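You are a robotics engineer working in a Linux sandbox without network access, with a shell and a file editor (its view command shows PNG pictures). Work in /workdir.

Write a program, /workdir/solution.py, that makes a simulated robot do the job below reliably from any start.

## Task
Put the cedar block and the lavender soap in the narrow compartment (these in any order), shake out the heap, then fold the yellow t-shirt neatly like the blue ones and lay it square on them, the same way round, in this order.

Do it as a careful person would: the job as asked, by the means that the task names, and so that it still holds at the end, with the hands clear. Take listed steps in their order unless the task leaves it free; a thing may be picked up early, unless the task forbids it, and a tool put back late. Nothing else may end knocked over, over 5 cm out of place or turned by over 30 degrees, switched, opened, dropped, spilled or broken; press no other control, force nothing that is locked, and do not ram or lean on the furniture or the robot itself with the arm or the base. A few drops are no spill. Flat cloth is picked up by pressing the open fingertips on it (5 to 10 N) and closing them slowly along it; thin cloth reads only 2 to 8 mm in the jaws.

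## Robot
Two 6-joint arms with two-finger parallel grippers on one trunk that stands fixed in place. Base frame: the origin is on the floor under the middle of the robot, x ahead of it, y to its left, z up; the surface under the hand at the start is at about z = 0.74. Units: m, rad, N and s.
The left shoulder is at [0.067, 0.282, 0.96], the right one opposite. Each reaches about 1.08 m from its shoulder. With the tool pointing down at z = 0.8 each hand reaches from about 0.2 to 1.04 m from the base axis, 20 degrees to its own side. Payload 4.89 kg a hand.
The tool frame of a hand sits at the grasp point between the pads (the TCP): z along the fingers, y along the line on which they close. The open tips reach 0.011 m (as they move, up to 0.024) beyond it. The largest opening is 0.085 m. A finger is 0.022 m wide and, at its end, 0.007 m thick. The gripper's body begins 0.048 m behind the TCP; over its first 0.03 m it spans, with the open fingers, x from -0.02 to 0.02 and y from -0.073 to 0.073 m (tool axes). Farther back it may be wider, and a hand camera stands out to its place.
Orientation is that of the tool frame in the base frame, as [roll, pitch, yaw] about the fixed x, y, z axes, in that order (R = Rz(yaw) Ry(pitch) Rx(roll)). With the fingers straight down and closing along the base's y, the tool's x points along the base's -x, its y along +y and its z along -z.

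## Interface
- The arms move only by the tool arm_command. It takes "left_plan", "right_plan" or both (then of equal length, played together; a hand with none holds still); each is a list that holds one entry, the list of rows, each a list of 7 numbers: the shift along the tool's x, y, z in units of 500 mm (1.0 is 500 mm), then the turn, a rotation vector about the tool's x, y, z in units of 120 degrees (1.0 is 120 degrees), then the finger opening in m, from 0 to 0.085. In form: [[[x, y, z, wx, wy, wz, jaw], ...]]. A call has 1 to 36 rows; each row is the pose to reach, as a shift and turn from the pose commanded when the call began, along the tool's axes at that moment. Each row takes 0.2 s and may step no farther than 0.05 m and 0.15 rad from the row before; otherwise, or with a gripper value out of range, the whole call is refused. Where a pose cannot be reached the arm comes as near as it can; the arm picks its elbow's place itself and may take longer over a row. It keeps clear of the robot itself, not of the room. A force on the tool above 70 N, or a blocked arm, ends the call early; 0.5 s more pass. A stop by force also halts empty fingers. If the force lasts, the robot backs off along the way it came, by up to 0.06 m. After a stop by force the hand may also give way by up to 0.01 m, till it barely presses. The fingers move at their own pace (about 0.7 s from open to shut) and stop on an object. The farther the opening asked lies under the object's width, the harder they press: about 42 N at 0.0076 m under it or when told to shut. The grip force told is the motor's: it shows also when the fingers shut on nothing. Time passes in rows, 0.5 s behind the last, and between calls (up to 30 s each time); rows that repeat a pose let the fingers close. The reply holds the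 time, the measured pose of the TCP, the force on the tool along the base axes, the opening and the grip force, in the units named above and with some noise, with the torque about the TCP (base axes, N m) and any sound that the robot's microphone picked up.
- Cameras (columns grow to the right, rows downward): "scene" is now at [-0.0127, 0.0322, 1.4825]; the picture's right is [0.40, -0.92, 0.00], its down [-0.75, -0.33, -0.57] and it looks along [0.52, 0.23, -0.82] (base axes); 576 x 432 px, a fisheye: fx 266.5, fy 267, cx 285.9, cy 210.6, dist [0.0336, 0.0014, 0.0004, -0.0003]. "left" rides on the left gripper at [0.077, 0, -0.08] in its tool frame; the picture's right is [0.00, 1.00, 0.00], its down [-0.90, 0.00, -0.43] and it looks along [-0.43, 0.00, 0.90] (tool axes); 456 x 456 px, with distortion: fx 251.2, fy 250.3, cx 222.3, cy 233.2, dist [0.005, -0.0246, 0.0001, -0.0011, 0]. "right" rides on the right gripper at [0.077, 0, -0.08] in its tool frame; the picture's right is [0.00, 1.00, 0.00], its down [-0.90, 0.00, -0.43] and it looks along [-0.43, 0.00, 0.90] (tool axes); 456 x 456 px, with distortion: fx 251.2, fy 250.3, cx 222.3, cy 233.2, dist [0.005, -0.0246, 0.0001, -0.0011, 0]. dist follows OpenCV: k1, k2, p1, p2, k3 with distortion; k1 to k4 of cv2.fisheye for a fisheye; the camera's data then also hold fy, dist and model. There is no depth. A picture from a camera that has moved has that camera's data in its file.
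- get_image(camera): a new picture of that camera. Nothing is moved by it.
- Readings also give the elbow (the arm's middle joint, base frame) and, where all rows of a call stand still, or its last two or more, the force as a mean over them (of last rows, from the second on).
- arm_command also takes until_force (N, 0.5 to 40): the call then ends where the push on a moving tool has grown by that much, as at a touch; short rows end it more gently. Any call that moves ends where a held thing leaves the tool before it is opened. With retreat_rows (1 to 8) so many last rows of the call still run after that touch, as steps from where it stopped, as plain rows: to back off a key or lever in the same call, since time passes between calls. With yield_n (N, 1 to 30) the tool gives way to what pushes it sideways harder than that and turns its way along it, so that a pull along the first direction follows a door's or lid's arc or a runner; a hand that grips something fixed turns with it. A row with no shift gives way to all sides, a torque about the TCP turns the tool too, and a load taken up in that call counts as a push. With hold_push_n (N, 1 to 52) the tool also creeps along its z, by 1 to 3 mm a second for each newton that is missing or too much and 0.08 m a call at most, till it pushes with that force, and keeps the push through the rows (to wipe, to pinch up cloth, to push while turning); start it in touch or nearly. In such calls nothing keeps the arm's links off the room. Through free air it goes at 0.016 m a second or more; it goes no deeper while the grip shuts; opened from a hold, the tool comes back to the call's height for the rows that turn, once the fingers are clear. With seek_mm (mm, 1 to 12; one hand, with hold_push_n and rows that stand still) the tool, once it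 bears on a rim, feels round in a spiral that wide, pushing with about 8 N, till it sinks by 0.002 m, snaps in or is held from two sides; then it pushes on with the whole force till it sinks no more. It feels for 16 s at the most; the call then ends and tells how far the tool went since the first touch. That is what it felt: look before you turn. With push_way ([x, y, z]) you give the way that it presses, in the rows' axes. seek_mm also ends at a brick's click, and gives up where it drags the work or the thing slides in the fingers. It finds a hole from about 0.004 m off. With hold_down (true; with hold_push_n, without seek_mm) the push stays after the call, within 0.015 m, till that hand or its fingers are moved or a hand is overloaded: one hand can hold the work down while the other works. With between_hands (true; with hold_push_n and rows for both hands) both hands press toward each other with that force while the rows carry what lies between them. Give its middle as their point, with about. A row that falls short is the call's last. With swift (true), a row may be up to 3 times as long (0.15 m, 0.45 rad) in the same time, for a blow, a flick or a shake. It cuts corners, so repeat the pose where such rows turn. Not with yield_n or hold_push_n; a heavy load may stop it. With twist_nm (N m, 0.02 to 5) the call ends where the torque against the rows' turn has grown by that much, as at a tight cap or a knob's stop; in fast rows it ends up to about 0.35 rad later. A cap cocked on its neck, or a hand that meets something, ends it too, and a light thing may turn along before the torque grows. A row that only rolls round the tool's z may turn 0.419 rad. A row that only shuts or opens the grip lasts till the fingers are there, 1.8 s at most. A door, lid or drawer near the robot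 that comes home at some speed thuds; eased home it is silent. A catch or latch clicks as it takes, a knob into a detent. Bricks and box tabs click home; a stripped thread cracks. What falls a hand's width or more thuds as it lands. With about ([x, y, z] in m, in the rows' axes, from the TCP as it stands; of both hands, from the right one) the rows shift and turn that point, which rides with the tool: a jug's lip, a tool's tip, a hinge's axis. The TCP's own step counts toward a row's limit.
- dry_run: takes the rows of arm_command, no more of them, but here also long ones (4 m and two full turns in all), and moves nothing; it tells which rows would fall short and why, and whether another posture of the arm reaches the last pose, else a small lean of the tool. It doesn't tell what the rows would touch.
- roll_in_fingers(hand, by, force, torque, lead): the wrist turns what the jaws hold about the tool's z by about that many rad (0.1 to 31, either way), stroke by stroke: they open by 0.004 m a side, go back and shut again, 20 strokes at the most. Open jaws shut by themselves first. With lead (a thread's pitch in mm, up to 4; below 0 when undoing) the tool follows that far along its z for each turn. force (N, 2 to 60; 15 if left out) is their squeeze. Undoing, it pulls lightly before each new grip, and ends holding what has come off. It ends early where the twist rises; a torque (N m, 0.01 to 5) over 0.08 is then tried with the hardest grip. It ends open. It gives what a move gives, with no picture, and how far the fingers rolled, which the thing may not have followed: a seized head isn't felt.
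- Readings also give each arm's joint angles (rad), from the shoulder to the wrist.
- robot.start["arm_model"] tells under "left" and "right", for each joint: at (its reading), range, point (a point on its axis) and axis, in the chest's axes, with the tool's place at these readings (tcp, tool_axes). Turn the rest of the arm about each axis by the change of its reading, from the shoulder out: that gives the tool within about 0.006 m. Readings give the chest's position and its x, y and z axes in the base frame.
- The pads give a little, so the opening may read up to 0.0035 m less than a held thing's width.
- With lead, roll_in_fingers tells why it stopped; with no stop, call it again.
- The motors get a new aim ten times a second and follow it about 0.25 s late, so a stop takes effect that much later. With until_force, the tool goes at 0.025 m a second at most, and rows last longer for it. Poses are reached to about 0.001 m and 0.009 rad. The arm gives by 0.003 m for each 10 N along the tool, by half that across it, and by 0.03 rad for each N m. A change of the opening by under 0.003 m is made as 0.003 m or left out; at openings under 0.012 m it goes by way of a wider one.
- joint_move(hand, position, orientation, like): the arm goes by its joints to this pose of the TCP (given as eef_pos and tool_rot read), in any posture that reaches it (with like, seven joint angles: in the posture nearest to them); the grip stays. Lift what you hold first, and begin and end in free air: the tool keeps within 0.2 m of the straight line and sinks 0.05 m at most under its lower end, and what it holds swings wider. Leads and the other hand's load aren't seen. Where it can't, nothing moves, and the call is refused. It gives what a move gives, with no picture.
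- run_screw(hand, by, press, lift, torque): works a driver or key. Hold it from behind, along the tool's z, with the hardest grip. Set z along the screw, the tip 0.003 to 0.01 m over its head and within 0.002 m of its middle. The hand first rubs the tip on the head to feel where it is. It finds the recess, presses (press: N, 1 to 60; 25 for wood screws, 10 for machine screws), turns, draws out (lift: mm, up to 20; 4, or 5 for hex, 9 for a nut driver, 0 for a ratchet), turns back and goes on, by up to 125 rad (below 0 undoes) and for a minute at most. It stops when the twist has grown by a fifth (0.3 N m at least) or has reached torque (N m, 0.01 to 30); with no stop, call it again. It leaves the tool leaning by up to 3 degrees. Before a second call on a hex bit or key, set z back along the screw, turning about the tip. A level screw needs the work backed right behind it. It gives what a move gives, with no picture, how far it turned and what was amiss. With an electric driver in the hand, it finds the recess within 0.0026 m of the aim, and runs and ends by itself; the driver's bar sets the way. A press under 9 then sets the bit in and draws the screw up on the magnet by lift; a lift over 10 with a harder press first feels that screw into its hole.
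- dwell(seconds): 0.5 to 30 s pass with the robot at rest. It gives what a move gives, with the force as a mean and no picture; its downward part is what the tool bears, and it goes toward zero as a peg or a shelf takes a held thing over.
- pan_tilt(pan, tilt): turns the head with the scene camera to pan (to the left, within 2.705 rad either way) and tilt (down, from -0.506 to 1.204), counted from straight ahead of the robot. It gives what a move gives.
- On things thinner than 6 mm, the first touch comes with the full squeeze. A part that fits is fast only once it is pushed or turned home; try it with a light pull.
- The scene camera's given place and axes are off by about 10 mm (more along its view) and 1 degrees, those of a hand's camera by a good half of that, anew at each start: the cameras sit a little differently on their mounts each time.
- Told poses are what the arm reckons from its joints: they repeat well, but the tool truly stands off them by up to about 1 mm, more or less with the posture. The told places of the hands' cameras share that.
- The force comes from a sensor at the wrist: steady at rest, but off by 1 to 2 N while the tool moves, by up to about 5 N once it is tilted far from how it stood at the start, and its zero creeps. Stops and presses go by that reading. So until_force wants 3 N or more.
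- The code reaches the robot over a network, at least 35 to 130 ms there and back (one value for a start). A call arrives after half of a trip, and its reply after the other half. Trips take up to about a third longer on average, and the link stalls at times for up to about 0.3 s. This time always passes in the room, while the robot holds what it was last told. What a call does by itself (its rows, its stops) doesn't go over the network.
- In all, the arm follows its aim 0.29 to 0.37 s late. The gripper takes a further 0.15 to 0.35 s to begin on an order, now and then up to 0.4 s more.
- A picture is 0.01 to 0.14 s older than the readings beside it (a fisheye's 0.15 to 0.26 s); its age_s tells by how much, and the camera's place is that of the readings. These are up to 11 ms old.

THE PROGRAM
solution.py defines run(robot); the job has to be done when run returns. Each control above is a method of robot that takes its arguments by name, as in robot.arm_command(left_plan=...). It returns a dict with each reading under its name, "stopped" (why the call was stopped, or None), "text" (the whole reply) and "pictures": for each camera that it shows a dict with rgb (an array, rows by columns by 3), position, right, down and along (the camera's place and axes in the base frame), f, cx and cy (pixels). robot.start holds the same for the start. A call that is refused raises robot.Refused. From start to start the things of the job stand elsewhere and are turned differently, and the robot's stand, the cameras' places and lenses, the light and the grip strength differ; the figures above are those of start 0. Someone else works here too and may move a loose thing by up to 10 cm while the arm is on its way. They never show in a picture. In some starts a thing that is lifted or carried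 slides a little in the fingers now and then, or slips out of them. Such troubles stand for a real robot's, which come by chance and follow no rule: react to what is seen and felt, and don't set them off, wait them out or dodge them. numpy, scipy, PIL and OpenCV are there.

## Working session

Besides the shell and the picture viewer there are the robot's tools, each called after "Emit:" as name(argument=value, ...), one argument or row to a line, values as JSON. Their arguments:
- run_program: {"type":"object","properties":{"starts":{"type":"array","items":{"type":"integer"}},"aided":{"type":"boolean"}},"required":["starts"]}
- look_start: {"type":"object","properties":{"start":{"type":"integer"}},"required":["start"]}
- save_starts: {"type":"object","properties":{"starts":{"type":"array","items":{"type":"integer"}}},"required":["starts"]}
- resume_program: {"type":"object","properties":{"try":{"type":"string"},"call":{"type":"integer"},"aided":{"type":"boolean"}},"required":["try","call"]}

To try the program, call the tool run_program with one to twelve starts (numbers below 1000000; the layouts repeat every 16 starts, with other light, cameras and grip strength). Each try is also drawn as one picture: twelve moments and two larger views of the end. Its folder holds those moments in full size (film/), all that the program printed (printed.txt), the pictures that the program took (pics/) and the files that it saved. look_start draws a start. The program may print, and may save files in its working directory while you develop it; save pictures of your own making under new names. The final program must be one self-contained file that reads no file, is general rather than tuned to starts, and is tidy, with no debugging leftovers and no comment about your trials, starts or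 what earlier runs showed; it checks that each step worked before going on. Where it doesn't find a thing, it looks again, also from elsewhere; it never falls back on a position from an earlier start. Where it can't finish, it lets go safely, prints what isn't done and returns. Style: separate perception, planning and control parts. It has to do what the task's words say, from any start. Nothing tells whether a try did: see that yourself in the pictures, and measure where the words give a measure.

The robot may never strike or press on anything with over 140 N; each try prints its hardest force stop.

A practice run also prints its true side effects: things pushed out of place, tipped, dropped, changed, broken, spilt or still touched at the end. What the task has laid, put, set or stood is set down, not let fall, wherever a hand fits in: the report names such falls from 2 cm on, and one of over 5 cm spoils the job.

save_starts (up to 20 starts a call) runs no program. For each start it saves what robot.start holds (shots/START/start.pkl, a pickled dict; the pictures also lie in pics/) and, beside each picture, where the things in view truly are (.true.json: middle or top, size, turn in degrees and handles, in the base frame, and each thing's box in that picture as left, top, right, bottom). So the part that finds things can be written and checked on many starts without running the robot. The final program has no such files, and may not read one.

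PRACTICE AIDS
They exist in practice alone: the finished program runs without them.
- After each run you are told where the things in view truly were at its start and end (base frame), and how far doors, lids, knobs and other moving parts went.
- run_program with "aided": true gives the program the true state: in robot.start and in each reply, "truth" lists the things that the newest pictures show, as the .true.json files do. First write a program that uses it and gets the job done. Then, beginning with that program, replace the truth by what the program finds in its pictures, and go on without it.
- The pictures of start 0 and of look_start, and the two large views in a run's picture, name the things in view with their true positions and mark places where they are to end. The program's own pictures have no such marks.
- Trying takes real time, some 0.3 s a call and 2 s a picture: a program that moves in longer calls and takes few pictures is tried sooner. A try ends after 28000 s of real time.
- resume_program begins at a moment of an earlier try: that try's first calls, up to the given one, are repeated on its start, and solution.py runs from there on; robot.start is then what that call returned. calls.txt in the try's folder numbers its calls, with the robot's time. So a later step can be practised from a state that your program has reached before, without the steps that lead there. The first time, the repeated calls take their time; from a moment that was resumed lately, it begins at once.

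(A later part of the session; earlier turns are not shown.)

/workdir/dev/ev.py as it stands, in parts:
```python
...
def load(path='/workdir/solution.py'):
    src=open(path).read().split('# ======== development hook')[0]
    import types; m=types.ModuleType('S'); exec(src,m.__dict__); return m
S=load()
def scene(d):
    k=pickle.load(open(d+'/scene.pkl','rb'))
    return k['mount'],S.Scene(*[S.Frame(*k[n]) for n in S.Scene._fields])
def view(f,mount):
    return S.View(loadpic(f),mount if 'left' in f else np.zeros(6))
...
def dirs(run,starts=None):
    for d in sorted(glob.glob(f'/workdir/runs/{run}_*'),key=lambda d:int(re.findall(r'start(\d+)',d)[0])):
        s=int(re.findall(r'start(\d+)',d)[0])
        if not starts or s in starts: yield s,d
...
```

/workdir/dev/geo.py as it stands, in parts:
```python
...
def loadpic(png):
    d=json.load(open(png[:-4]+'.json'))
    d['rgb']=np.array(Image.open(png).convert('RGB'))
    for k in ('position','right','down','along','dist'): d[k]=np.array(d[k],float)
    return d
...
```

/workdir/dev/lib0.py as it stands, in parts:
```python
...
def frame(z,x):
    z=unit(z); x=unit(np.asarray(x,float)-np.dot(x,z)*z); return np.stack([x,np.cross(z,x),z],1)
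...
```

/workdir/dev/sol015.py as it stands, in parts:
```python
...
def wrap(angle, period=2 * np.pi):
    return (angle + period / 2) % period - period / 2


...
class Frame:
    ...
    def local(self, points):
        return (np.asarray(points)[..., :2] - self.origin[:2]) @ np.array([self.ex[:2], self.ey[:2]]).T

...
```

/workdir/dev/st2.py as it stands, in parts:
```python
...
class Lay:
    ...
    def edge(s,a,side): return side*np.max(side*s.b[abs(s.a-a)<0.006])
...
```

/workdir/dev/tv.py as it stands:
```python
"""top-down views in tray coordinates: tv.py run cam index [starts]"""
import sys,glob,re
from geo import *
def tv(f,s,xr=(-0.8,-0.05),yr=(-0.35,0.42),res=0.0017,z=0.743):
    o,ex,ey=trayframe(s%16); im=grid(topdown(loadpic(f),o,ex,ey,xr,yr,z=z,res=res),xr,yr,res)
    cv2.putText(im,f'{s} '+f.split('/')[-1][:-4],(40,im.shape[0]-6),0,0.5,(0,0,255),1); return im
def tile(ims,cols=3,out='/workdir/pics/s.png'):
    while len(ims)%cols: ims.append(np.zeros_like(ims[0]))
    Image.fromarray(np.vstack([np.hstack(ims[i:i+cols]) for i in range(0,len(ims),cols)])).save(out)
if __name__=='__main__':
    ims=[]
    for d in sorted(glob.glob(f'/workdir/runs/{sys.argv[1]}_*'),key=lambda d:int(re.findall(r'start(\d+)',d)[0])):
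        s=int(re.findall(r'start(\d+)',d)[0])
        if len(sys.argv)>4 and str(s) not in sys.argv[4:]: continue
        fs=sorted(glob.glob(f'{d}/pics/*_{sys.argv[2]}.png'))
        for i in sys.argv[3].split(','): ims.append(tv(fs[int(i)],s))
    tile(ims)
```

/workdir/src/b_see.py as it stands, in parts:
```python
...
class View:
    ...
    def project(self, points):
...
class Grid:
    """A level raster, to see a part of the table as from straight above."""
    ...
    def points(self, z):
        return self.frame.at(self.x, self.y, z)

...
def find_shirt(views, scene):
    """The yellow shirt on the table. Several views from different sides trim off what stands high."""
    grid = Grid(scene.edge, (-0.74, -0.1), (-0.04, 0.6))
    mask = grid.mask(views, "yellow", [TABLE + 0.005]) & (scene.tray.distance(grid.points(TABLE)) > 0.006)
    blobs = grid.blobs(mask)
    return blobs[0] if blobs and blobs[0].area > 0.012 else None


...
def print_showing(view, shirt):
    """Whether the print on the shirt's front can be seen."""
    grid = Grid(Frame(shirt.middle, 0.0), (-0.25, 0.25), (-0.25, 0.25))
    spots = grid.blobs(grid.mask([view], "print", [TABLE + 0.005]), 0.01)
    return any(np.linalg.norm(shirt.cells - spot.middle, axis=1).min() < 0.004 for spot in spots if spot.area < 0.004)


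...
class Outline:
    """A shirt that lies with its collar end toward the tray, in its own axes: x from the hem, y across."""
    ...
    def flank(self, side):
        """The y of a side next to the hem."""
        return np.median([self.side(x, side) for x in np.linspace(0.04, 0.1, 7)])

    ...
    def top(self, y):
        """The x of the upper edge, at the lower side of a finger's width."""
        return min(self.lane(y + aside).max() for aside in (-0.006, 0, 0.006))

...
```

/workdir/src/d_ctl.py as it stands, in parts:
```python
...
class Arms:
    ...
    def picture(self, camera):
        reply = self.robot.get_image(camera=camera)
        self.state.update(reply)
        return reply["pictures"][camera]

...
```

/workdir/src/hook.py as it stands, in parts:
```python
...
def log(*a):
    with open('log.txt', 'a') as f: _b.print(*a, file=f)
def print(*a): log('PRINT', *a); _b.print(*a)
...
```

View /workdir/pics/s.png

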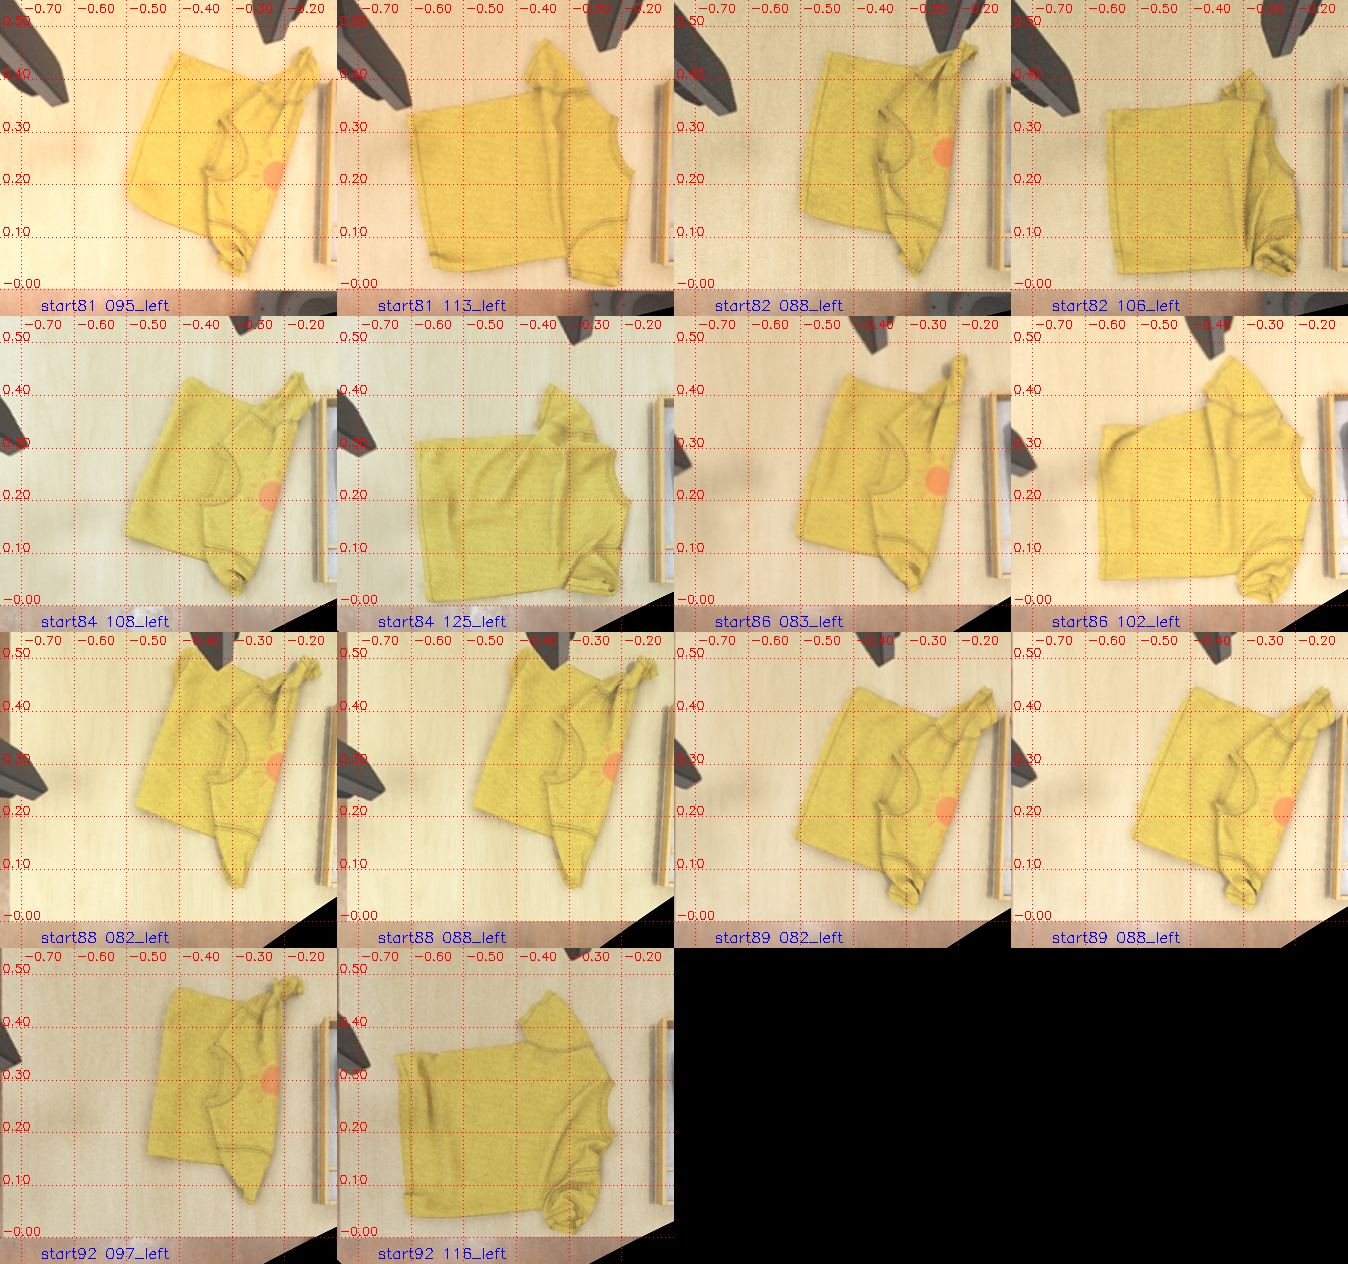

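```bash
cd /workdir/dev; cat crop.py ev.py; for s in 80 83 87 93 81; do ls ../runs/016_start$s/pics/*scene.png | xargs -n1 basename | tr '\n' ' '; echo; done; ls ../runs/016_start80 ../runs/016_start80/film
```

```text
"""undistorted zoom of a scene picture around a point: used for hanging cloth"""
import sys,glob,re
from geo import *
from tv import tile
def zoom(f,P,half=0.33,n=440):
    p=loadpic(f); P=np.array(P,float); d=P-p['position']; d/=np.linalg.norm(d)
    r=np.cross(d,[0,0,1.]); r/=np.linalg.norm(r); u=np.cross(r,d)
    a=np.linspace(-half,half,n); X,Y=np.meshgrid(a,-a)
    uv=project(p,P+X[...,None]*r+Y[...,None]*u).astype(np.float32)
    im=cv2.remap(p['rgb'],uv[...,0],uv[...,1],cv2.INTER_CUBIC)
    cv2.putText(im,f.split('/')[-3][4:]+' '+f.split('/')[-1][:-4],(4,n-6),0,0.5,(0,0,255),1); return im
if __name__=='__main__':
    ims=[]; x,y,z=map(float,sys.argv[3].split(','))
    for d in sorted(glob.glob(f'/workdir/runs/{sys.argv[1]}_*'),key=lambda d:int(re.findall(r'start(\d+)',d)[0])):
        s=int(re.findall(r'start(\d+)',d)[0]); o,ex,ey=trayframe(s%16)
        if len(sys.argv)>4 and str(s) not in sys.argv[4:]: continue
        fs=sorted(glob.glob(f'{d}/pics/*_scene.png'))
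        for i in sys.argv[2].split(','): ims.append(zoom(fs[int(i)],np.r_[o+x*ex+y*ey,z]))
    tile(ims)
"""edge-frame top-down views of a run's left pictures, with calibration: ev.py RUN starts 'picture numbers per start as negative indices'"""
import sys,glob,re,pickle,importlib.util
from geo import *
from tv import tile
def load(path='/workdir/solution.py'):
    src=open(path).read().split('# ======== development hook')[0]
    import types; m=types.ModuleType('S'); exec(src,m.__dict__); return m
S=load()
def scene(d):
    k=pickle.load(open(d+'/scene.pkl','rb'))
    return k['mount'],S.Scene(*[S.Frame(*k[n]) for n in S.Scene._fields])
def view(f,mount):
    return S.View(loadpic(f),mount if 'left' in f else np.zeros(6))
def td(f,frame,mount,xr,yr,z=0.745,res=0.0014,step=0.1,label=None):
    v=view(f,mount)
    X,Y=np.meshgrid(np.arange(xr[0],xr[1],res),np.arange(yr[1],yr[0],-res))
    c,r=v.project(frame.at(X,Y,z))
    im=cv2.remap(v.picture['rgb'],c.astype(np.float32),r.astype(np.float32),cv2.INTER_CUBIC)
    if step: im=grid(im,xr,yr,res,step)
    cv2.putText(im,label or (f.split('/')[-3][4:]+' '+f.split('/')[-1][:-4]),(40,im.shape[0]-6),0,0.5,(0,0,255),1); return im
def dirs(run,starts=None):
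    for d in sorted(glob.glob(f'/workdir/runs/{run}_*'),key=lambda d:int(re.findall(r'start(\d+)',d)[0])):
        s=int(re.findall(r'start(\d+)',d)[0])
        if not starts or s in starts: yield s,d
if __name__=='__main__':
    ims=[]
    for s,d in dirs(sys.argv[1],[int(a) for a in sys.argv[3:]]):
        m,sc=scene(d); fs=sorted(glob.glob(d+'/pics/*_left.png'))
        for i in sys.argv[2].split(','): ims.append(td(fs[int(i)],sc.edge,m,(-0.72,-0.08),(-0.05,0.5)))
    tile(ims)
000_scene.png 075_scene.png 093_scene.png 113_scene.png 132_scene.png 151_scene.png 161_scene.png 
000_scene.png 076_scene.png 094_scene.png 114_scene.png 133_scene.png 179_scene.png 181_scene.png 183_scene.png 214_scene.png 
000_scene.png 089_scene.png 106_scene.png 126_scene.png 145_scene.png 163_scene.png 208_scene.png 210_scene.png 212_scene.png 226_scene.png 
000_scene.png 087_scene.png 103_scene.png 123_scene.png 142_scene.png 188_scene.png 190_scene.png 192_scene.png 206_scene.png 
000_scene.png 089_scene.png 106_scene.png 155_scene.png 157_scene.png 159_scene.png 173_scene.png 
../runs/016_start80:
calls.txt
film
film.png
log.txt
pics
printed.txt
scene.pkl
solution.py

../runs/016_start80/film:
00_0s.png
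01_22s.png
02_48s.png
03_68s.png
04_96s.png
05_108s.png
06_137s.png
07_154s.png
08_188s.png
09_217s.png
10_255s.png
11_274s.png
```

```bash
cd /workdir/dev; python crop.py 016 2,3 -0.35,-0.18,1.08 80 81 83 87 93 86
```

```text
(no output)
```

View /workdir/pics/s.png

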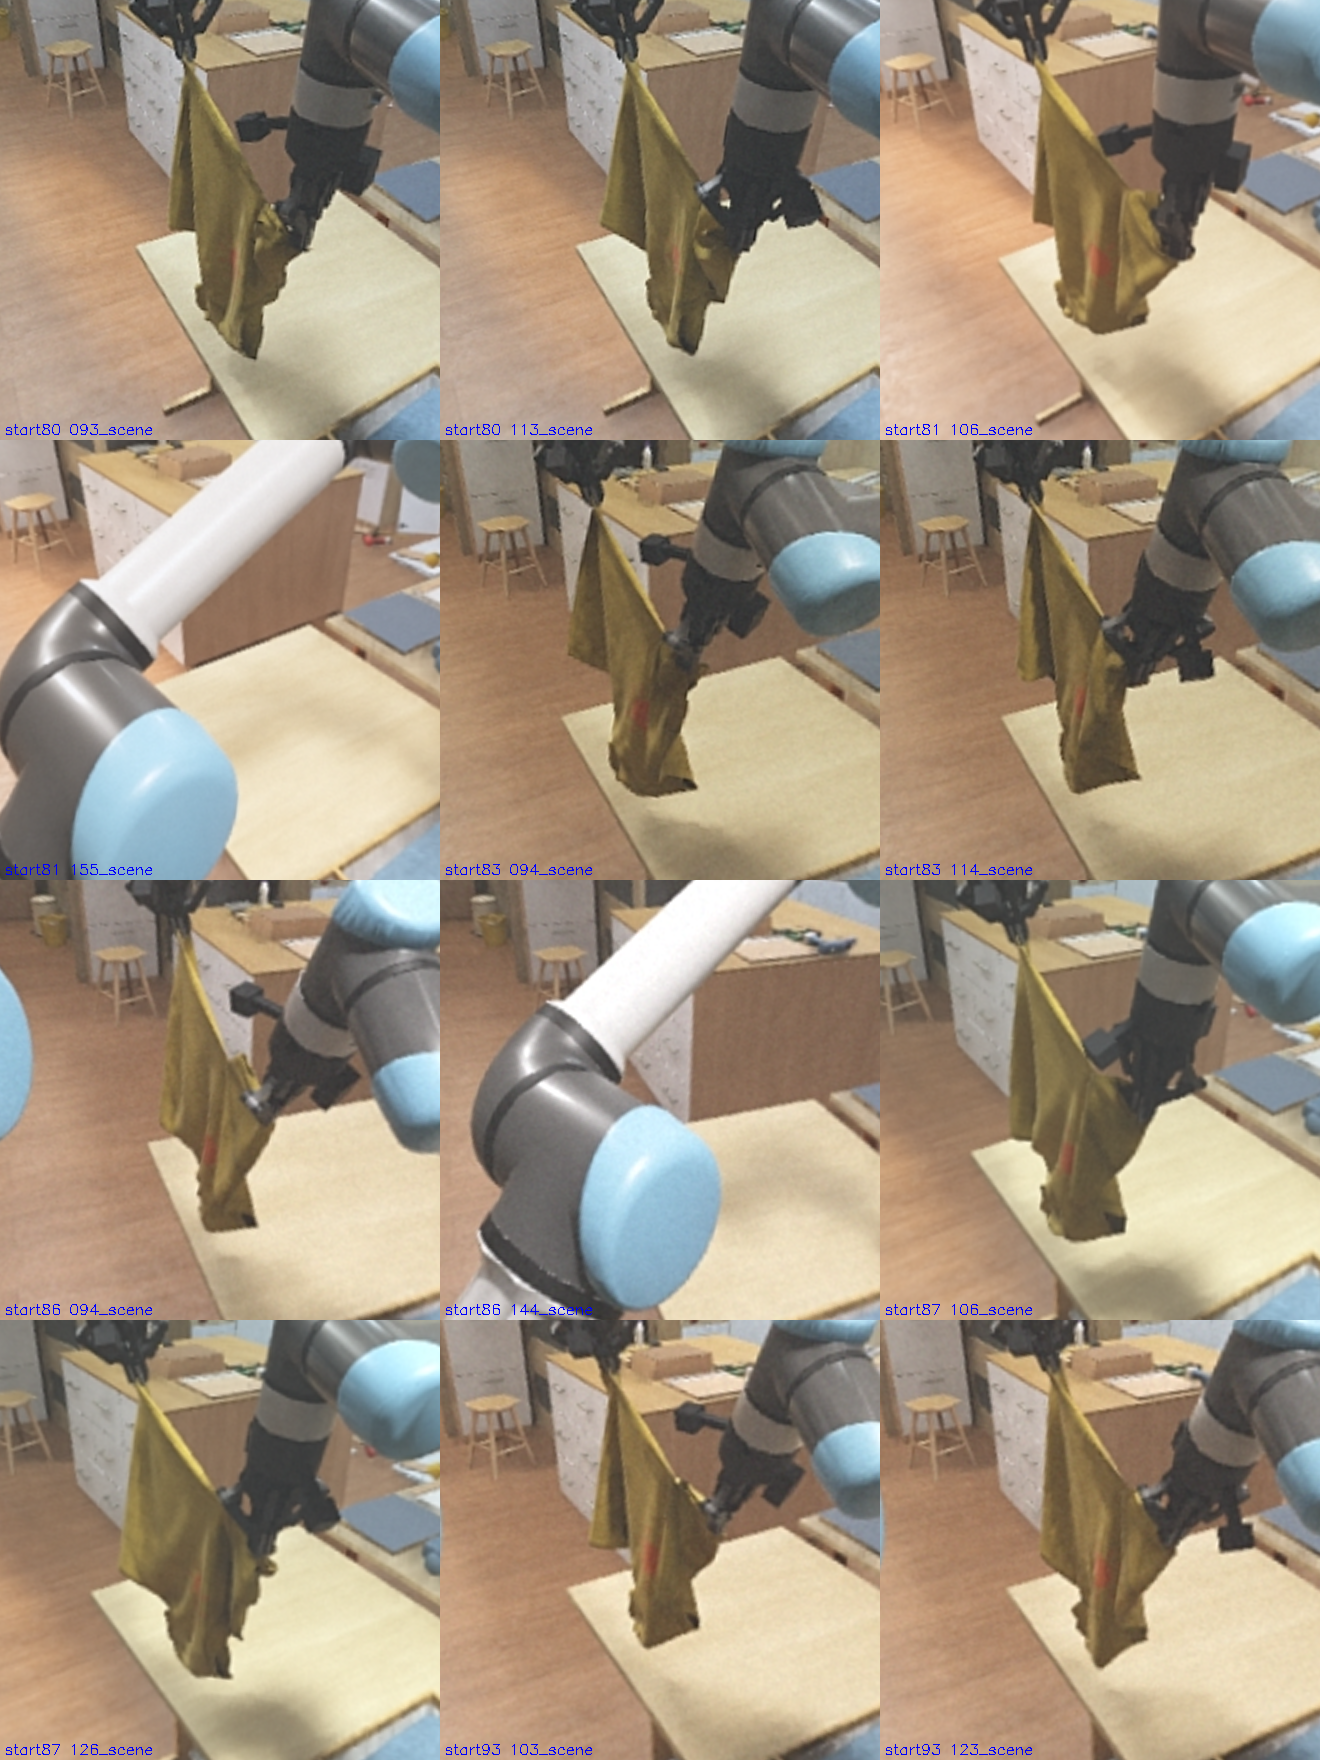

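```bash
cd /workdir; grep -h "meet the other" runs/01[3-6]_*/log.txt | wc -l; for f in runs/01[3-6]_*/log.txt; do n=$(grep -c "meet the other" $f); [ $n -gt 0 ] && echo $f $n $(grep "meet the other" $f | awk '{print $3}' | sort | uniq -c | tr '\n' ' '); done; grep -B6 -A14 "left the tool" runs/016_start90/log.txt | grep -v TRUE | cut -c1-260 | head -40; grep -n "" runs/016_start88/calls.txt | tail -12 | cut -c1-250
```

```text
9
runs/014_start56/log.txt 3 1 n=18 1 shake_out 1 shake_out_by_side
runs/016_start88/log.txt 4 4 shake_out_by_side
runs/016_start89/log.txt 2 2 shake_out_by_side
   PINCH left [-0.439  0.244] twist 0.00 tilt 0.00 right [-0.236  0.293] twist -0.00 tilt 0.00
t=85.2 real=105 shake_out_heap n=12 {} l:[0.851 0.215 0.888] F[1. 0. 1.] gap 0.0336 r:[ 0.681 -0.067  0.89 ] F[-0. -1. -1.] gap 0.0360  
t=86.9 real=109 shake_out_heap n=5 {} l:[0.82  0.162 0.748] F[0. 1. 1.] gap 0.0336 r:[ 0.712 -0.018  0.748] F[ 1.  0. -1.] gap 0.0360  
t=88.8 real=123 shake_out_heap n=5 {'hold_push_n': 7} l:[0.82  0.162 0.744] F[0. 1. 5.] gap 0.0336 r:[ 0.712 -0.018  0.74 ] F[-1. -1.  9.] gap 0.0364  
t=94.5 real=192 shake_out_heap n=1 {'hold_push_n': 7} l:[0.82  0.162 0.745] F[-0.  1.  7.] gap 0.0072 r:[ 0.713 -0.017  0.742] F[-2.  1.  7.] gap 0.0052  
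t=96.0 real=213 shake_out_heap n=10 {} l:[0.776 0.187 0.901] F[1. 0. 0.] gap 0.0000 r:[ 0.701 -0.026  0.898] F[ 1.  0. -2.] gap 0.0048 stopped in row 5 (left hand): the held thing left the tool; the commanded pose is now the measured one ['stopped in row 5 (le
PRINT Trying again: stopped in row 5 (left hand): the held thing left the tool; the commanded pose is now the measured one
t=98.5 real=242 shake_out n=9 {} l:[0.737 0.42  0.794] F[0. 0. 1.] gap 0.0000 r:[0.662 0.207 0.79 ] F[ 0.  0. -0.] gap 0.0048  
t=100.0 real=255 shake_out n=1 {} l:[0.737 0.42  0.794] F[1. 0. 0.] gap 0.0400 r:[0.662 0.207 0.79 ] F[ 0. -0. -0.] gap 0.0400  
t=101.4 real=261 shake_out n=4 {} l:[0.737 0.42  0.92 ] F[ 0. -0. -0.] gap 0.0400 r:[0.663 0.207 0.92 ] F[ 0.  0. -0.] gap 0.0400  
t=105.7 real=266 see_shirt n=17 {} l:[0.787 0.128 1.047] F[1. 1. 0.] gap 0.0852 r:[ 0.449 -0.5    0.98 ] F[-0.  1. -1.] gap 0.0400  
t=108.3 real=271 shake_out_heap n=9 {} l:[0.684 0.103 0.993] F[1. 1. 1.] gap 0.0852 r:[ 0.45 -0.5   0.98] F[0. 0. 0.] gap 0.0400  
t=110.8 real=275 shake_out_heap n=8 {} l:[0.783 0.102 0.981] F[1. 1. 1.] gap 0.0852 r:[ 0.45  -0.501  0.98 ] F[-0.  0. -1.] gap 0.0400  
   PINCH left [-0.377  0.1  ] twist -0.00 tilt 0.00 right [-0.39   0.312] twist -0.00 tilt 0.15
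t=117.1 real=283 shake_out_heap n=21 {} l:[0.629 0.26  0.889] F[1. 0. 0.] gap 0.0336 r:[0.883 0.036 0.889] F[ 1.  0. -1.] gap 0.0368  
t=118.8 real=289 shake_out_heap n=5 {} l:[0.674 0.219 0.748] F[0. 0. 2.] gap 0.0336 r:[0.837 0.075 0.749] F[ 0. -1.  0.] gap 0.0368  
t=120.4 real=305 shake_out_heap n=5 {'hold_push_n': 7} l:[0.674 0.219 0.742] F[ 0. -0.  2.] gap 0.0336 r:[0.839 0.075 0.741] F[-1. -0.  7.] gap 0.0372  
t=126.1 real=377 shake_out_heap n=1 {'hold_push_n': 7} l:[0.674 0.219 0.742] F[-1.  1.  7.] gap 0.0060 r:[0.84  0.075 0.743] F[1. 1. 7.] gap 0.0040  
75:75 142.0 s get_image
76:76 146.8 s arm_command
77:77 148.1 s arm_command
78:78 149.0 s arm_command
79:79 153.4 s arm_command
80:80 153.4 s get_image
81:81 158.8 s arm_command
82:82 160.1 s arm_command
83:83 161.0 s arm_command
84:84 162.4 s arm_command
85:85 163.3 s arm_command
86:86 163.3 s get_image
```

```bash
cd /workdir/dev; cat mock2.py; python - <<'E'
import pickle,numpy as np
s=pickle.load(open(sorted(__import__('glob').glob('/workdir/shots/*/start.pkl'))[0],'rb'))
m=s['arm_model']
for h in ('left','right'):
    print(h)
    for k,v in m[h].items():
        if k=='joints':
            for j in v: print('  ',j)
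        else: print(k,v)
E
```

```text
"""kinematic stand-in that replays real pictures, chosen by the calling step"""
import sys,glob,pickle,json,os,traceback,time,numpy as np
sys.path.insert(0,'/workdir/dev')
from scipy.spatial.transform import Rotation as Rot
import lib0,geo
os.makedirs('/tmp/mock',exist_ok=True); os.chdir('/tmp/mock')
class Mock:
    class Refused(Exception): pass
    def __init__(s,k,ns):
        s.k=k; s.ns=ns; s.start=pickle.load(open(f'/workdir/shots/{k}/start.pkl','rb'))
        s.start['truth']=json.load(open(f'/workdir/shots/{k}/pics/000_scene.true.json'))['things']
        s.st=dict(s.start); s.n=0; s.sv=[geo.loadpic(f) for f in sorted(glob.glob(f'/workdir/runs/012_start{k+16}/pics/*_left.png'))]
        s.start['pictures']['left']=s.sv[0]; s.i=0; s.c=0
        s.cl={k:geo.loadpic(f'/workdir/runs/015_start65/pics/{n}_left.png') for k,n in dict(B='081',flat='099',half='113',strip='127',end='149').items()}
        s.sc=pickle.load(open('/workdir/runs/015_start65/scene.pkl','rb'))
    def moved(s,p,name='edge'):
        o1,a1,_=s.sc[name]; J=s.ns['_J']['job']; e=getattr(J.scene,name); R=Rot.from_euler('z',e.angle-a1).as_matrix()
        v=s.ns['View'](p,s.sc['mount']); ax=R@v.axes@Rot.from_rotvec(-J.mount[3:]).as_matrix()
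        return {**p,'position':e.origin+R@(v.position-o1)-ax@J.mount[:3],'right':ax[:,0],'down':ax[:,1],'along':ax[:,2]}
    def arm_command(s,**k):
        s.n+=1; where=[f.name for f in traceback.extract_stack() if hasattr(s.ns['Job'],f.name) or f.name=='run'][-1]
        for h in ('left','right'):
            if h+'_plan' not in k: continue
            rows=k[h+'_plan'][0]; assert 1<=len(rows)<=36; json.dumps(k)
            p0=np.array(s.st[h+'_eef_pos']); R0=Rot.from_euler('xyz',s.st[h+'_tool_rot']).as_matrix(); pp,RR=p0,R0
            m=3 if k.get('swift') else 1; worst=0; j=0; low=9
            for r in rows:
                p=p0+R0@np.array(r[:3])*0.5; R=R0@Rot.from_rotvec(np.array(r[3:6])*np.radians(120)).as_matrix()
                assert np.linalg.norm(p-pp)<=0.05*m+1e-9 and Rot.from_matrix(RR.T@R).magnitude()<=0.15*m+1e-9 and 0<=r[6]<=0.085,(where,h,r)
                st,j6,_=lib0.posture(h,p,R); worst=max(worst,st); j=max(j,abs(j6)); pp,RR=p,R; low=min(low,(p+R@[0.077,0,-0.088])[2])
            if worst>0.814 or j>2.95 or low<0.772: print('  !!',where,h,'reach %.3f j6 %.2f cam %.3f'%(worst,j,low))
            s.st[h+'_eef_pos']=list(pp); s.st[h+'_tool_rot']=list(Rot.from_matrix(RR).as_euler('xyz'))
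            s.st[h+'_finger_gap']=max(0.003,rows[-1][6]) if not(where=='grip_block' and rows[-1][6]<0.04 and len(rows)==1) else rows[-1][6]+0.015
            s.st[h+'_finger_force']=40*(rows[-1][6]<0.001)
        s.st['clock']+=0.2*len(rows)+0.5
        return dict(s.st)
    def get_image(s,camera):
        st=[f.name for f in traceback.extract_stack()]; J=s.ns['_J']['job']
        if camera!='left': p=s.start['pictures'][camera]
        elif 'see_pile' in st or sys._getframe(4).f_locals.get('what')=='the tray': p=s.sv[4]
        elif 'survey' in st and 'seek' in st: p=s.sv[1]
        elif 'survey' in st: s.i+=1; p=s.sv[s.i]
        elif 'grip_block' in st: p={**s.sv[6],'rgb':s.sv[6]['rgb']*0}
        elif 'stow_blocks' in st: p=s.sv[6]
        elif 'shake_out_heap' in st: s.c+=1; p=s.sv[7+s.c%2]
        elif 'shake_out_by_side' in st: p=s.moved(s.cl['B'])
        elif 'fold_near_side' in st: p=s.moved(s.cl['flat' if 'see_shirt' in st else 'half'])
        elif 'fold_far_side' in st: p=s.moved(s.cl['half'])
        elif 'lies_flat' in st: p=s.moved(s.cl['flat'])
        elif 'lay_strip' in st: p=s.moved(s.cl['strip'])
        else: p=s.moved(s.cl['end'],'pile')
        return {**s.st,'pictures':{camera:p}}
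    def pan_tilt(s,pan,tilt): return dict(s.st)
for k in map(int,sys.argv[1:]):
    ns={}; exec(open('/workdir/solution.py').read(),ns); t=time.time()
    if os.path.exists('log.txt'): os.remove('log.txt')
    mb=ns['Job'].measure_block; done={}
    sd=ns['Job'].set_block_down
    def setd(j,name,grip,place):
        r=sd(j,name,grip,place); done[name]=ns['Frame'](place.origin,place.angle,(0.05,0.033)); return r
    def meas(j,name):
        b=mb(j,name); j.blocks.update(done); return j.blocks[name]
    ns['Job'].set_block_down=setd; ns['Job'].measure_block=meas
    m=Mock(k,ns); print('==',k); ns['run'](m); print('  clock',round(m.st['clock']),'calls',m.n,'cpu',round(time.time()-t))
    os.system(f"cp log.txt log{k}.txt; grep -E 'PINCH|GRIP' log.txt")
left
at [-0.05428, 0.17733, 0.0, 1.61949, 1.79717, 1.57097, -0.05411]
range [[-2.96706, 2.96706], [-1.65806, 1.95477], [0.0, 0.0], [0.03491, 2.86234], [-1.15192, 4.76475], [-2.96706, 2.96706], [-3.05433, 3.05433]]
point [[0.06, 0.42, 0.0], [0.0675, 0.2822, 0.0], [0.0675, 0.2822, 0.0], [0.1352, 0.4171, 0.4183], [0.5167, 0.4378, 0.3305], [0.5236, 0.311, 0.3305], [0.6235, 0.3164, 0.2305]]
axis [[0.0, 0.0, -1.0], [-0.0542, 0.9985, 0.0], [0.0, 0.0, 0.0], [-0.0542, 0.9985, 0.0], [0.0542, -0.9985, 0.0], [0.9985, 0.0542, 0.0004], [-0.0004, -0.0003, 1.0]]
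slides [False, False, False, False, False, False, False]
tcp [0.6235, 0.3164, 0.0885]
tool_axes [[-1.0, -0.0001, -0.0004], [-0.0001, 1.0, 0.0003], [0.0004, 0.0003, -1.0]]
right
at [-0.05341, 0.31748, 0.0, 1.52053, 1.83923, 1.57045, -0.05393]
range [[-2.96706, 2.96706], [-1.65806, 1.95477], [0.0, 0.0], [0.03491, 2.86234], [-1.15192, 4.76475], [-2.96706, 2.96706], [-3.05433, 3.05433]]
point [[0.06, -0.42, 0.0], [0.0674, -0.2822, 0.0], [0.0674, -0.2822, 0.0], [0.1929, -0.4201, 0.4037], [0.5704, -0.4403, 0.3002], [0.5772, -0.3135, 0.3002], [0.6772, -0.3188, 0.2003]]
axis [[0.0, 0.0, 1.0], [0.0534, 0.9986, 0.0], [0.0, 0.0, 0.0], [0.0534, 0.9986, 0.0], [-0.0534, -0.9986, 0.0], [-0.9986, 0.0534, -0.0011], [0.0011, 0.0003, -1.0]]
slides [False, False, False, False, False, False, False]
tcp [0.6773, -0.3187, 0.0583]
tool_axes [[-1.0, -0.0006, -0.0011], [-0.0006, 1.0, 0.0003], [0.0011, 0.0003, -1.0]]
```

```bash
cd /workdir; for f in runs/0{09,10,11,12,13,14,15,16}_*/log.txt; do [ -f $f ] || continue; r=$(grep -E "^t=.*left the tool|PRINT.*(holds no cloth|did not close|has moved|met some)" $f | awk '{ if ($1=="PRINT") print "["$4,$5,$6,$7,$8,$9"]"; else print $1,$3}' | tr '\n' ';'); [ -n "$r" ] && echo "$(echo $f | cut -d/ -f2) $r"; done; ls runs | cut -c1-3 | uniq -c | tr '\n' ' '; grep -n -i "slip\|slid" runs/016_start8[147]/printed.txt | head
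```

```text
013_start37 [the fingers did not close on];
013_start40 t=130.1 set_block_down;
013_start43 [the cedar block has moved ];
013_start45 [the fingers did not close on];
014_start50 [the left hand holds no cloth];
014_start51 [the left hand holds no cloth];[the left hand holds no cloth];[the left hand holds no cloth];[the left hand holds no cloth];[left hand holds no cloth. Not];
014_start54 [the cedar block has moved ];t=106.7 shake_out_heap;
014_start59 [the left hand holds no cloth];[the left hand holds no cloth];[the left hand holds no cloth];[the left hand holds no cloth];[left hand holds no cloth. Not];
014_start61 [the right hand holds no cloth];
014_start63 [the lavender soap has moved ];
015_start64 [the left hand holds no cloth];
015_start66 [the cedar block has moved ];
015_start68 [the right hand holds no cloth];[the right hand holds no cloth];[the right hand holds no cloth];
015_start69 t=47.0 set_block_down;
015_start72 [the cedar block has moved ];
015_start75 [the lavender soap has moved ];
015_start77 [the lavender soap has moved ];t=78.2 set_block_down;[the left hand holds no cloth];
016_start81 [the fingers did not close on];
016_start82 [the lavender soap has moved ];
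016_start84 t=68.8 set_block_down;
016_start87 [the fingers did not close on];
016_start90 t=96.0 shake_out_heap;
016_start92 t=43.5 set_block_down;
      1 002       1 003       2 004       6 005       6 006       1 007      12 008       1 009       2 010      12 011      12 012      12 013      12 014      12 015      12 016 
```

```bash
cd /workdir; for s in 81 82 83 84 86 87 89 92 93; do echo $s $(grep TRUE runs/016_start$s/log.txt | tail -1 | cut -c1-300); done; grep -E "PAT|TRUE.*(stack|  TRUE  \[)" runs/016_start83/log.txt | cut -c1-250 | tail -12; python - <<'E'
import json
t=json.load(open('/workdir/shots/0/pics/000_scene.true.json'))
for x in t['things']:
    if 'shirt' in x['name']: print(json.dumps(x))
E
```

```text
81 TRUE [-0.003 0.06 0.8 ] [0.034 0.064 0.794] [0.083 0.053 0.798] [-0.035 0.065 0.797] [0.001 0.102 0.788] open 0.28 top 0.825 corners [-0.094 0.096] [-0.087 -0.115] [ 0.094 -0.109] [0.087 0.095]
82 TRUE [-0.011 0.061 0.795] [0.029 0.06 0.795] [0.057 0.028 0.8 ] [-0.031 0.016 0.797] [0.001 0.105 0.788] open 0.28 top 0.827 corners [-0.094 0.099] [-0.087 -0.108] [ 0.084 -0.108] [0.089 0.104]
83 TRUE [-0.035 0.05 0.796] [0.105 0.028 0.758] [0.089 0.016 0.794] [-0.066 0.023 0.804] [-0.01 0.115 0.788] open 0.33 top 0.825 corners [-0.083 0.105] [-0.09 -0.121] [ 0.095 -0.126] [0.084 0.1 ]
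84 TRUE [-0.031 0.062 0.794] [0.032 0.058 0.799] [0.019 0.044 0.799] [-0.061 0.037 0.802] [-0.006 0.103 0.788] open 0.29 top 0.824 corners [-0.105 0.093] [-0.093 -0.113] [ 0.094 -0.11 ] [0.094 0.105]
86 TRUE [-0.026 0.062 0.794] [0.049 0.053 0.795] [0.047 0.066 0.798] [-0.065 0.046 0.801] [0.002 0.115 0.788] open 0.31 top 0.821 corners [-0.096 0.1 ] [-0.086 -0.108] [ 0.102 -0.105] [0.098 0.112]
87 TRUE [-0.064 0.062 0.795] [0.048 0.06 0.793] [0.02 0.066 0.789] [0.037 0.025 0.816] [-0.011 0.116 0.788] open 0.31 top 0.825 corners [-0.091 0.119] [-0.106 -0.103] [ 0.088 -0.104] [0.083 0.114]
89 TRUE [-0.005 0.067 0.794] [0.036 0.058 0.795] [0.034 0.045 0.803] [-0.04 0.053 0.803] [-0.007 0.118 0.786] open 0.31 top 0.824 corners [-0.102 0.106] [-0.095 -0.102] [ 0.098 -0.104] [0.101 0.102]
92 TRUE [-0.07 0.065 0.795] [0.04 0.058 0.795] [0.012 0.043 0.791] [-0.036 0.04 0.799] [0.008 0.114 0.788] open 0.31 top 0.824 corners [-0.091 0.095] [-0.11 -0.106] [ 0.092 -0.111] [0.093 0.114]
93 TRUE [-0.018 0.061 0.795] [0.018 0.057 0.796] [0.05 0.027 0.802] [-0.057 0.032 0.795] [-0.004 0.104 0.788] open 0.28 top 0.82 corners [-0.093 0.103] [-0.093 -0.113] [ 0.086 -0.113] [0.096 0.093]
VARIANT {'TIP_HOLD': True, 'PAT': True}
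   TRUE stack [-0.035  0.05   0.795] [0.105 0.026 0.758] [0.089 0.016 0.794] [-0.066  0.024  0.804] [-0.013  0.118  0.788] open 0.32 top 0.825 corners [-0.085  0.106] [-0.091 -0.121] [ 0.096 -0.124] [0.082 0.103]
   PAT 0.7914000019911731
   PAT 0.7947000522148348
   PAT 0.7931000784384622
   PAT 0.7932001384383212
{"name": "yellow t-shirt", "centre": [0.794, 0.017, 0.772], "corners": [[0.818, 0.137, 0.743], [0.762, 0.126, 0.744], [0.74, -0.098, 0.748], [0.83, -0.085, 0.742]], "top_z": 0.851, "own_corners": [[0.736, 0.072, 0.741], [0.792, 0.025, 0.741], [0.755, -0.086, 0.741], [0.812, 0.11, 0.741]], "lies_open": 0.21, "neck": [0.834, -0.059, 0.745], "box": [338, 138, 395, 186]}
{"name": "folded blue t-shirt", "centre": [0.514, -0.208, 0.776], "size": [0.189, 0.229, 0.021], "yaw": -131.0, "tilt": 0, "foot_top_z": [0.766, 0.787], "box": [375, 208, 446, 276]}
{"name": "folded blue t-shirt", "centre": [0.52, -0.217, 0.755], "size": [0.189, 0.229, 0.021], "yaw": -132.0, "tilt": 0, "foot_top_z": [0.743, 0.767], "box": [374, 232, 444, 278]}
```

```bash
cd /workdir/dev; cat > hs.py <<'E'
"""hs.py RUN starts: height map of the packet from the hook's stereo pictures"""
from ev import *
ims=[]
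for s,d in dirs(sys.argv[1],[int(a) for a in sys.argv[2:]]):
    m,sc=scene(d); fs=sorted(glob.glob(d+'/pics/*_left.png'))
    vs=[view(f,m) for f in fs[-3:]]
    g=S.Grid(sc.pile,(-0.13,0.13),(-0.14,0.14),0.001); zs=np.arange(0.76,0.85,0.001); sco=[]
    for z in zs:
        P=g.points(z); I=[]
        for v in vs[:2]:
            c,r=v.project(P); a=np.log(cv2.remap(v.picture['rgb'].astype(np.float32).sum(2),c.astype(np.float32),r.astype(np.float32),cv2.INTER_CUBIC).clip(1))
            a=cv2.GaussianBlur(a,(0,0),0.8)-cv2.GaussianBlur(a,(0,0),3.5); I.append(a/np.sqrt(cv2.GaussianBlur(a*a,(0,0),4)+1e-6))
        sco.append(cv2.GaussianBlur(I[0]*I[1],(0,0),6))
    h=zs[np.argmax(sco,0)][::-1]
    im=cv2.applyColorMap(np.clip((h-0.787)/0.05*255,0,255).astype(np.uint8),cv2.COLORMAP_TURBO)[...,::-1].copy()
    c=h[50:230,55:205]-0.787
    cv2.putText(im,'%d %s'%(s,np.round(np.percentile(c,[5,50,95])*1000)),(4,14),0,0.5,(255,255,255),1); ims.append(im)
tile(ims,5)
E
python hs.py 016 81 82 83 84 86 87 89 92 93
```

```text
(no output)
```

View /workdir/pics/s.png

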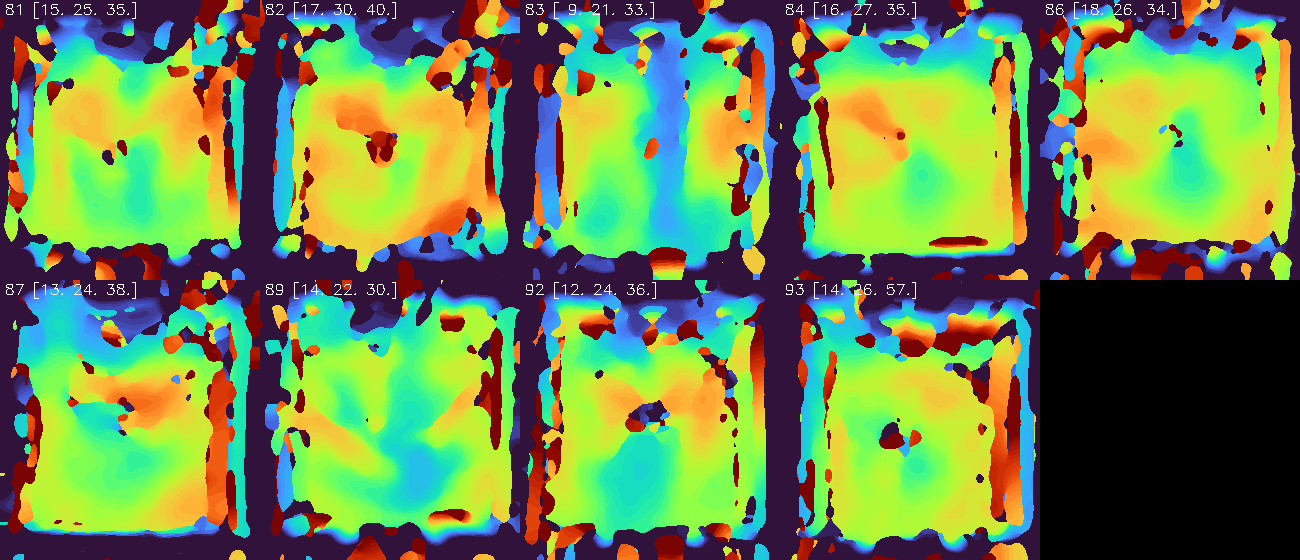

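```bash
cd /workdir/dev; cat > sh.py <<'E'
from ev import *
for run in sys.argv[1:]:
  for s,d in dirs(run):
    try: m,sc=scene(d)
    except Exception: continue
    fs=sorted(glob.glob(d+'/pics/*_left.png')); first=sorted(glob.glob(d+'/pics/*_scene.png'))[1]; last=None
    for f in fs:
        p=loadpic(f)
        if not(f[-12:-9]>first[-13:-10] and p['along'][2]<-0.8 and p['position'][2]>1.15 and sc.edge.local(p['position'])[0]<-0.2): continue
        v=view(f,m); b=S.find_shirt([v],sc)
        if b is None: continue
        try:
            o=S.Outline(b,sc.edge); w=o.flank(1)-o.flank(-1); y0=(o.flank(1)+o.flank(-1))/2
            if w<0.27 and b.area<0.115: continue
            if last and abs(last-b.area)<0.001: continue
            last=b.area
            print(run,s,f[-12:-9],'area %.3f ang %3.0f w %.3f len %.3f top %.3f %.3f'%(b.area,np.degrees(S.wrap(o.frame.angle-sc.edge.angle)),w,o.length,o.top(y0-0.11),o.top(y0+0.11)),'neck %.3f'%(o.frame.local(o.neck)[1]-y0) if o.neck is not None else '', 'PRINT'*S.print_showing(v,b))
        except S.Trouble as e: print(run,s,f[-12:-9],e)
E
python sh.py 015 016
```

```text
015 64 082 area 0.096 ang -15 w 0.320 len 0.301 top 0.295 0.269  
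015 64 100 area 0.129 ang   1 w 0.309 len 0.404 top 0.350 0.390  
015 64 118 area 0.140 ang  15 w 0.303 len 0.425 top 0.377 0.403 neck 0.025 
015 64 134 area 0.136 ang  19 w 0.318 len 0.430 top 0.385 0.405  
015 65 081 area 0.091 ang -10 w 0.320 len 0.290 top 0.281 0.260  
015 65 099 area 0.136 ang   7 w 0.316 len 0.422 top 0.370 0.397 neck 0.017 
015 66 111 area 0.092 ang  -7 w 0.317 len 0.297 top 0.285 0.266  
015 66 128 area 0.130 ang   2 w 0.302 len 0.408 top 0.370 0.393 neck 0.047 
015 66 130 area 0.126 ang   2 w 0.298 len 0.404 top 0.365 0.388 neck 0.047 
015 66 144 area 0.130 ang   7 w 0.306 len 0.415 top 0.387 0.396 neck 0.035 
015 67 082 area 0.088 ang -27 w 0.312 len 0.308 top 0.291 0.244  
015 67 101 area 0.126 ang   8 w 0.290 len 0.393 top 0.358 0.369 neck 0.046 
015 67 118 area 0.132 ang   9 w 0.303 len 0.425 top 0.389 0.400 neck 0.031 
015 68 094 area 0.080 ang -17 w 0.321 len 0.241 top 0.241 0.230 neck 0.012 
015 68 110 area 0.102 ang  -1 w 0.302 len 0.346 top 0.316 0.303  
015 68 122 area 0.103 ang   0 w 0.294 len 0.354 top 0.323 0.312 neck 0.076 
015 68 132 area 0.105 ang   1 w 0.296 len 0.357 top 0.330 0.314  
015 69 100 area 0.091 ang -19 w 0.313 len 0.284 top 0.273 0.270  
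015 69 117 area 0.137 ang  13 w 0.310 len 0.420 top 0.376 0.398 neck 0.023 
015 69 119 area 0.139 ang  13 w 0.312 len 0.423 top 0.379 0.400 neck 0.021 
015 69 145 area 0.115 ang   2 w 0.247 len 0.429 top 0.411 0.387 neck -0.021 
015 70 083 area 0.083 ang  -8 w 0.318 len 0.268 top 0.258 0.231  
015 70 101 area 0.136 ang   4 w 0.315 len 0.420 top 0.377 0.396 neck 0.027 
015 70 117 area 0.139 ang   8 w 0.314 len 0.420 top 0.386 0.401  
015 71 083 area 0.090 ang -22 w 0.314 len 0.285 top 0.284 0.266  
015 75 090 area 0.090 ang -22 w 0.312 len 0.288 top 0.288 0.260  
015 75 107 area 0.132 ang   8 w 0.303 len 0.416 top 0.359 0.394  
015 75 140 area 0.136 ang  14 w 0.304 len 0.428 top 0.393 0.399 neck 0.007 
015 77 104 area 0.080 ang  -5 w 0.318 len 0.270 top 0.252 0.231  
015 77 139 area 0.126 ang   4 w 0.311 len 0.401 top 0.356 0.366 neck 0.029 
015 77 154 area 0.133 ang   6 w 0.319 len 0.418 top 0.379 0.390 neck 0.011 
015 79 083 area 0.097 ang -19 w 0.321 len 0.320 top 0.298 0.270  
015 79 101 area 0.130 ang   8 w 0.305 len 0.414 top 0.364 0.382 neck -0.015 
016 80 082 area 0.093 ang -17 w 0.314 len 0.285 top 0.284 0.274  
016 80 101 area 0.110 ang   5 w 0.320 len 0.333 top 0.327 0.323  
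016 80 120 area 0.114 ang   0 w 0.314 len 0.353 top 0.351 0.316  
016 80 139 area 0.117 ang   6 w 0.313 len 0.361 top 0.359 0.319  
016 80 158 area 0.121 ang   6 w 0.315 len 0.365 top 0.363 0.323  
016 81 095 area 0.092 ang -24 w 0.306 len 0.292 top 0.289 0.269  
016 81 113 area 0.135 ang   8 w 0.314 len 0.412 top 0.383 0.372 neck 0.039 
016 82 088 area 0.092 ang -12 w 0.317 len 0.287 top 0.286 0.267  
016 82 106 area 0.112 ang   4 w 0.313 len 0.359 top 0.353 0.320  
016 82 126 area 0.122 ang   1 w 0.312 len 0.389 top 0.372 0.352 neck 0.068 
016 83 083 area 0.090 ang -26 w 0.312 len 0.289 top 0.284 0.267  
016 83 102 area 0.114 ang   1 w 0.312 len 0.373 top 0.350 0.303 neck 0.059 
016 83 123 area 0.115 ang   6 w 0.310 len 0.364 top 0.358 0.317  
016 83 140 area 0.127 ang   7 w 0.309 len 0.396 top 0.381 0.358 neck 0.063 
016 84 108 area 0.085 ang -22 w 0.318 len 0.264 top 0.263 0.239  
016 84 125 area 0.122 ang   4 w 0.307 len 0.401 top 0.370 0.369 neck 0.060 
016 86 083 area 0.086 ang -18 w 0.319 len 0.273 top 0.272 0.244  
016 86 102 area 0.131 ang   1 w 0.291 len 0.409 top 0.377 0.386 neck 0.066 
016 87 095 area 0.090 ang -14 w 0.318 len 0.280 top 0.279 0.257  
016 87 113 area 0.116 ang   1 w 0.312 len 0.372 top 0.342 0.331 neck 0.074 
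016 87 152 area 0.114 ang   2 w 0.306 len 0.377 top 0.364 0.311 neck -0.103 
016 87 170 area 0.132 ang   7 w 0.312 len 0.399 top 0.383 0.377 neck 0.066 
016 88 082 area 0.083 ang -23 w 0.319 len 0.263 top 0.255 0.224  
016 89 082 area 0.092 ang -24 w 0.312 len 0.286 top 0.284 0.268  
016 89 106 area 0.107 ang  -1 w 0.308 len 0.339 top 0.339 0.291  
016 89 125 area 0.127 ang   4 w 0.309 len 0.391 top 0.380 0.341 neck 0.055 
016 90 099 area 0.100 ang  -6 w 0.301 len 0.334 top 0.291 0.325  PRINT
016 90 116 area 0.116 ang  11 w 0.319 len 0.351 top 0.314 0.350  PRINT
016 90 135 area 0.104 ang   1 w 0.304 len 0.341 top 0.314 0.326  PRINT
016 90 154 area 0.112 ang  -1 w 0.305 len 0.372 top 0.337 0.330  PRINT
016 92 097 area 0.078 ang -10 w 0.320 len 0.247 top 0.240 0.220  
016 92 116 area 0.134 ang   3 w 0.313 len 0.410 top 0.372 0.388 neck 0.032 
016 93 093 area 0.080 ang -15 w 0.320 len 0.256 top 0.240 0.226  
016 93 111 area 0.113 ang   7 w 0.307 len 0.363 top 0.362 0.343  
016 93 149 area 0.121 ang   6 w 0.308 len 0.393 top 0.374 0.362 neck 0.071 
```

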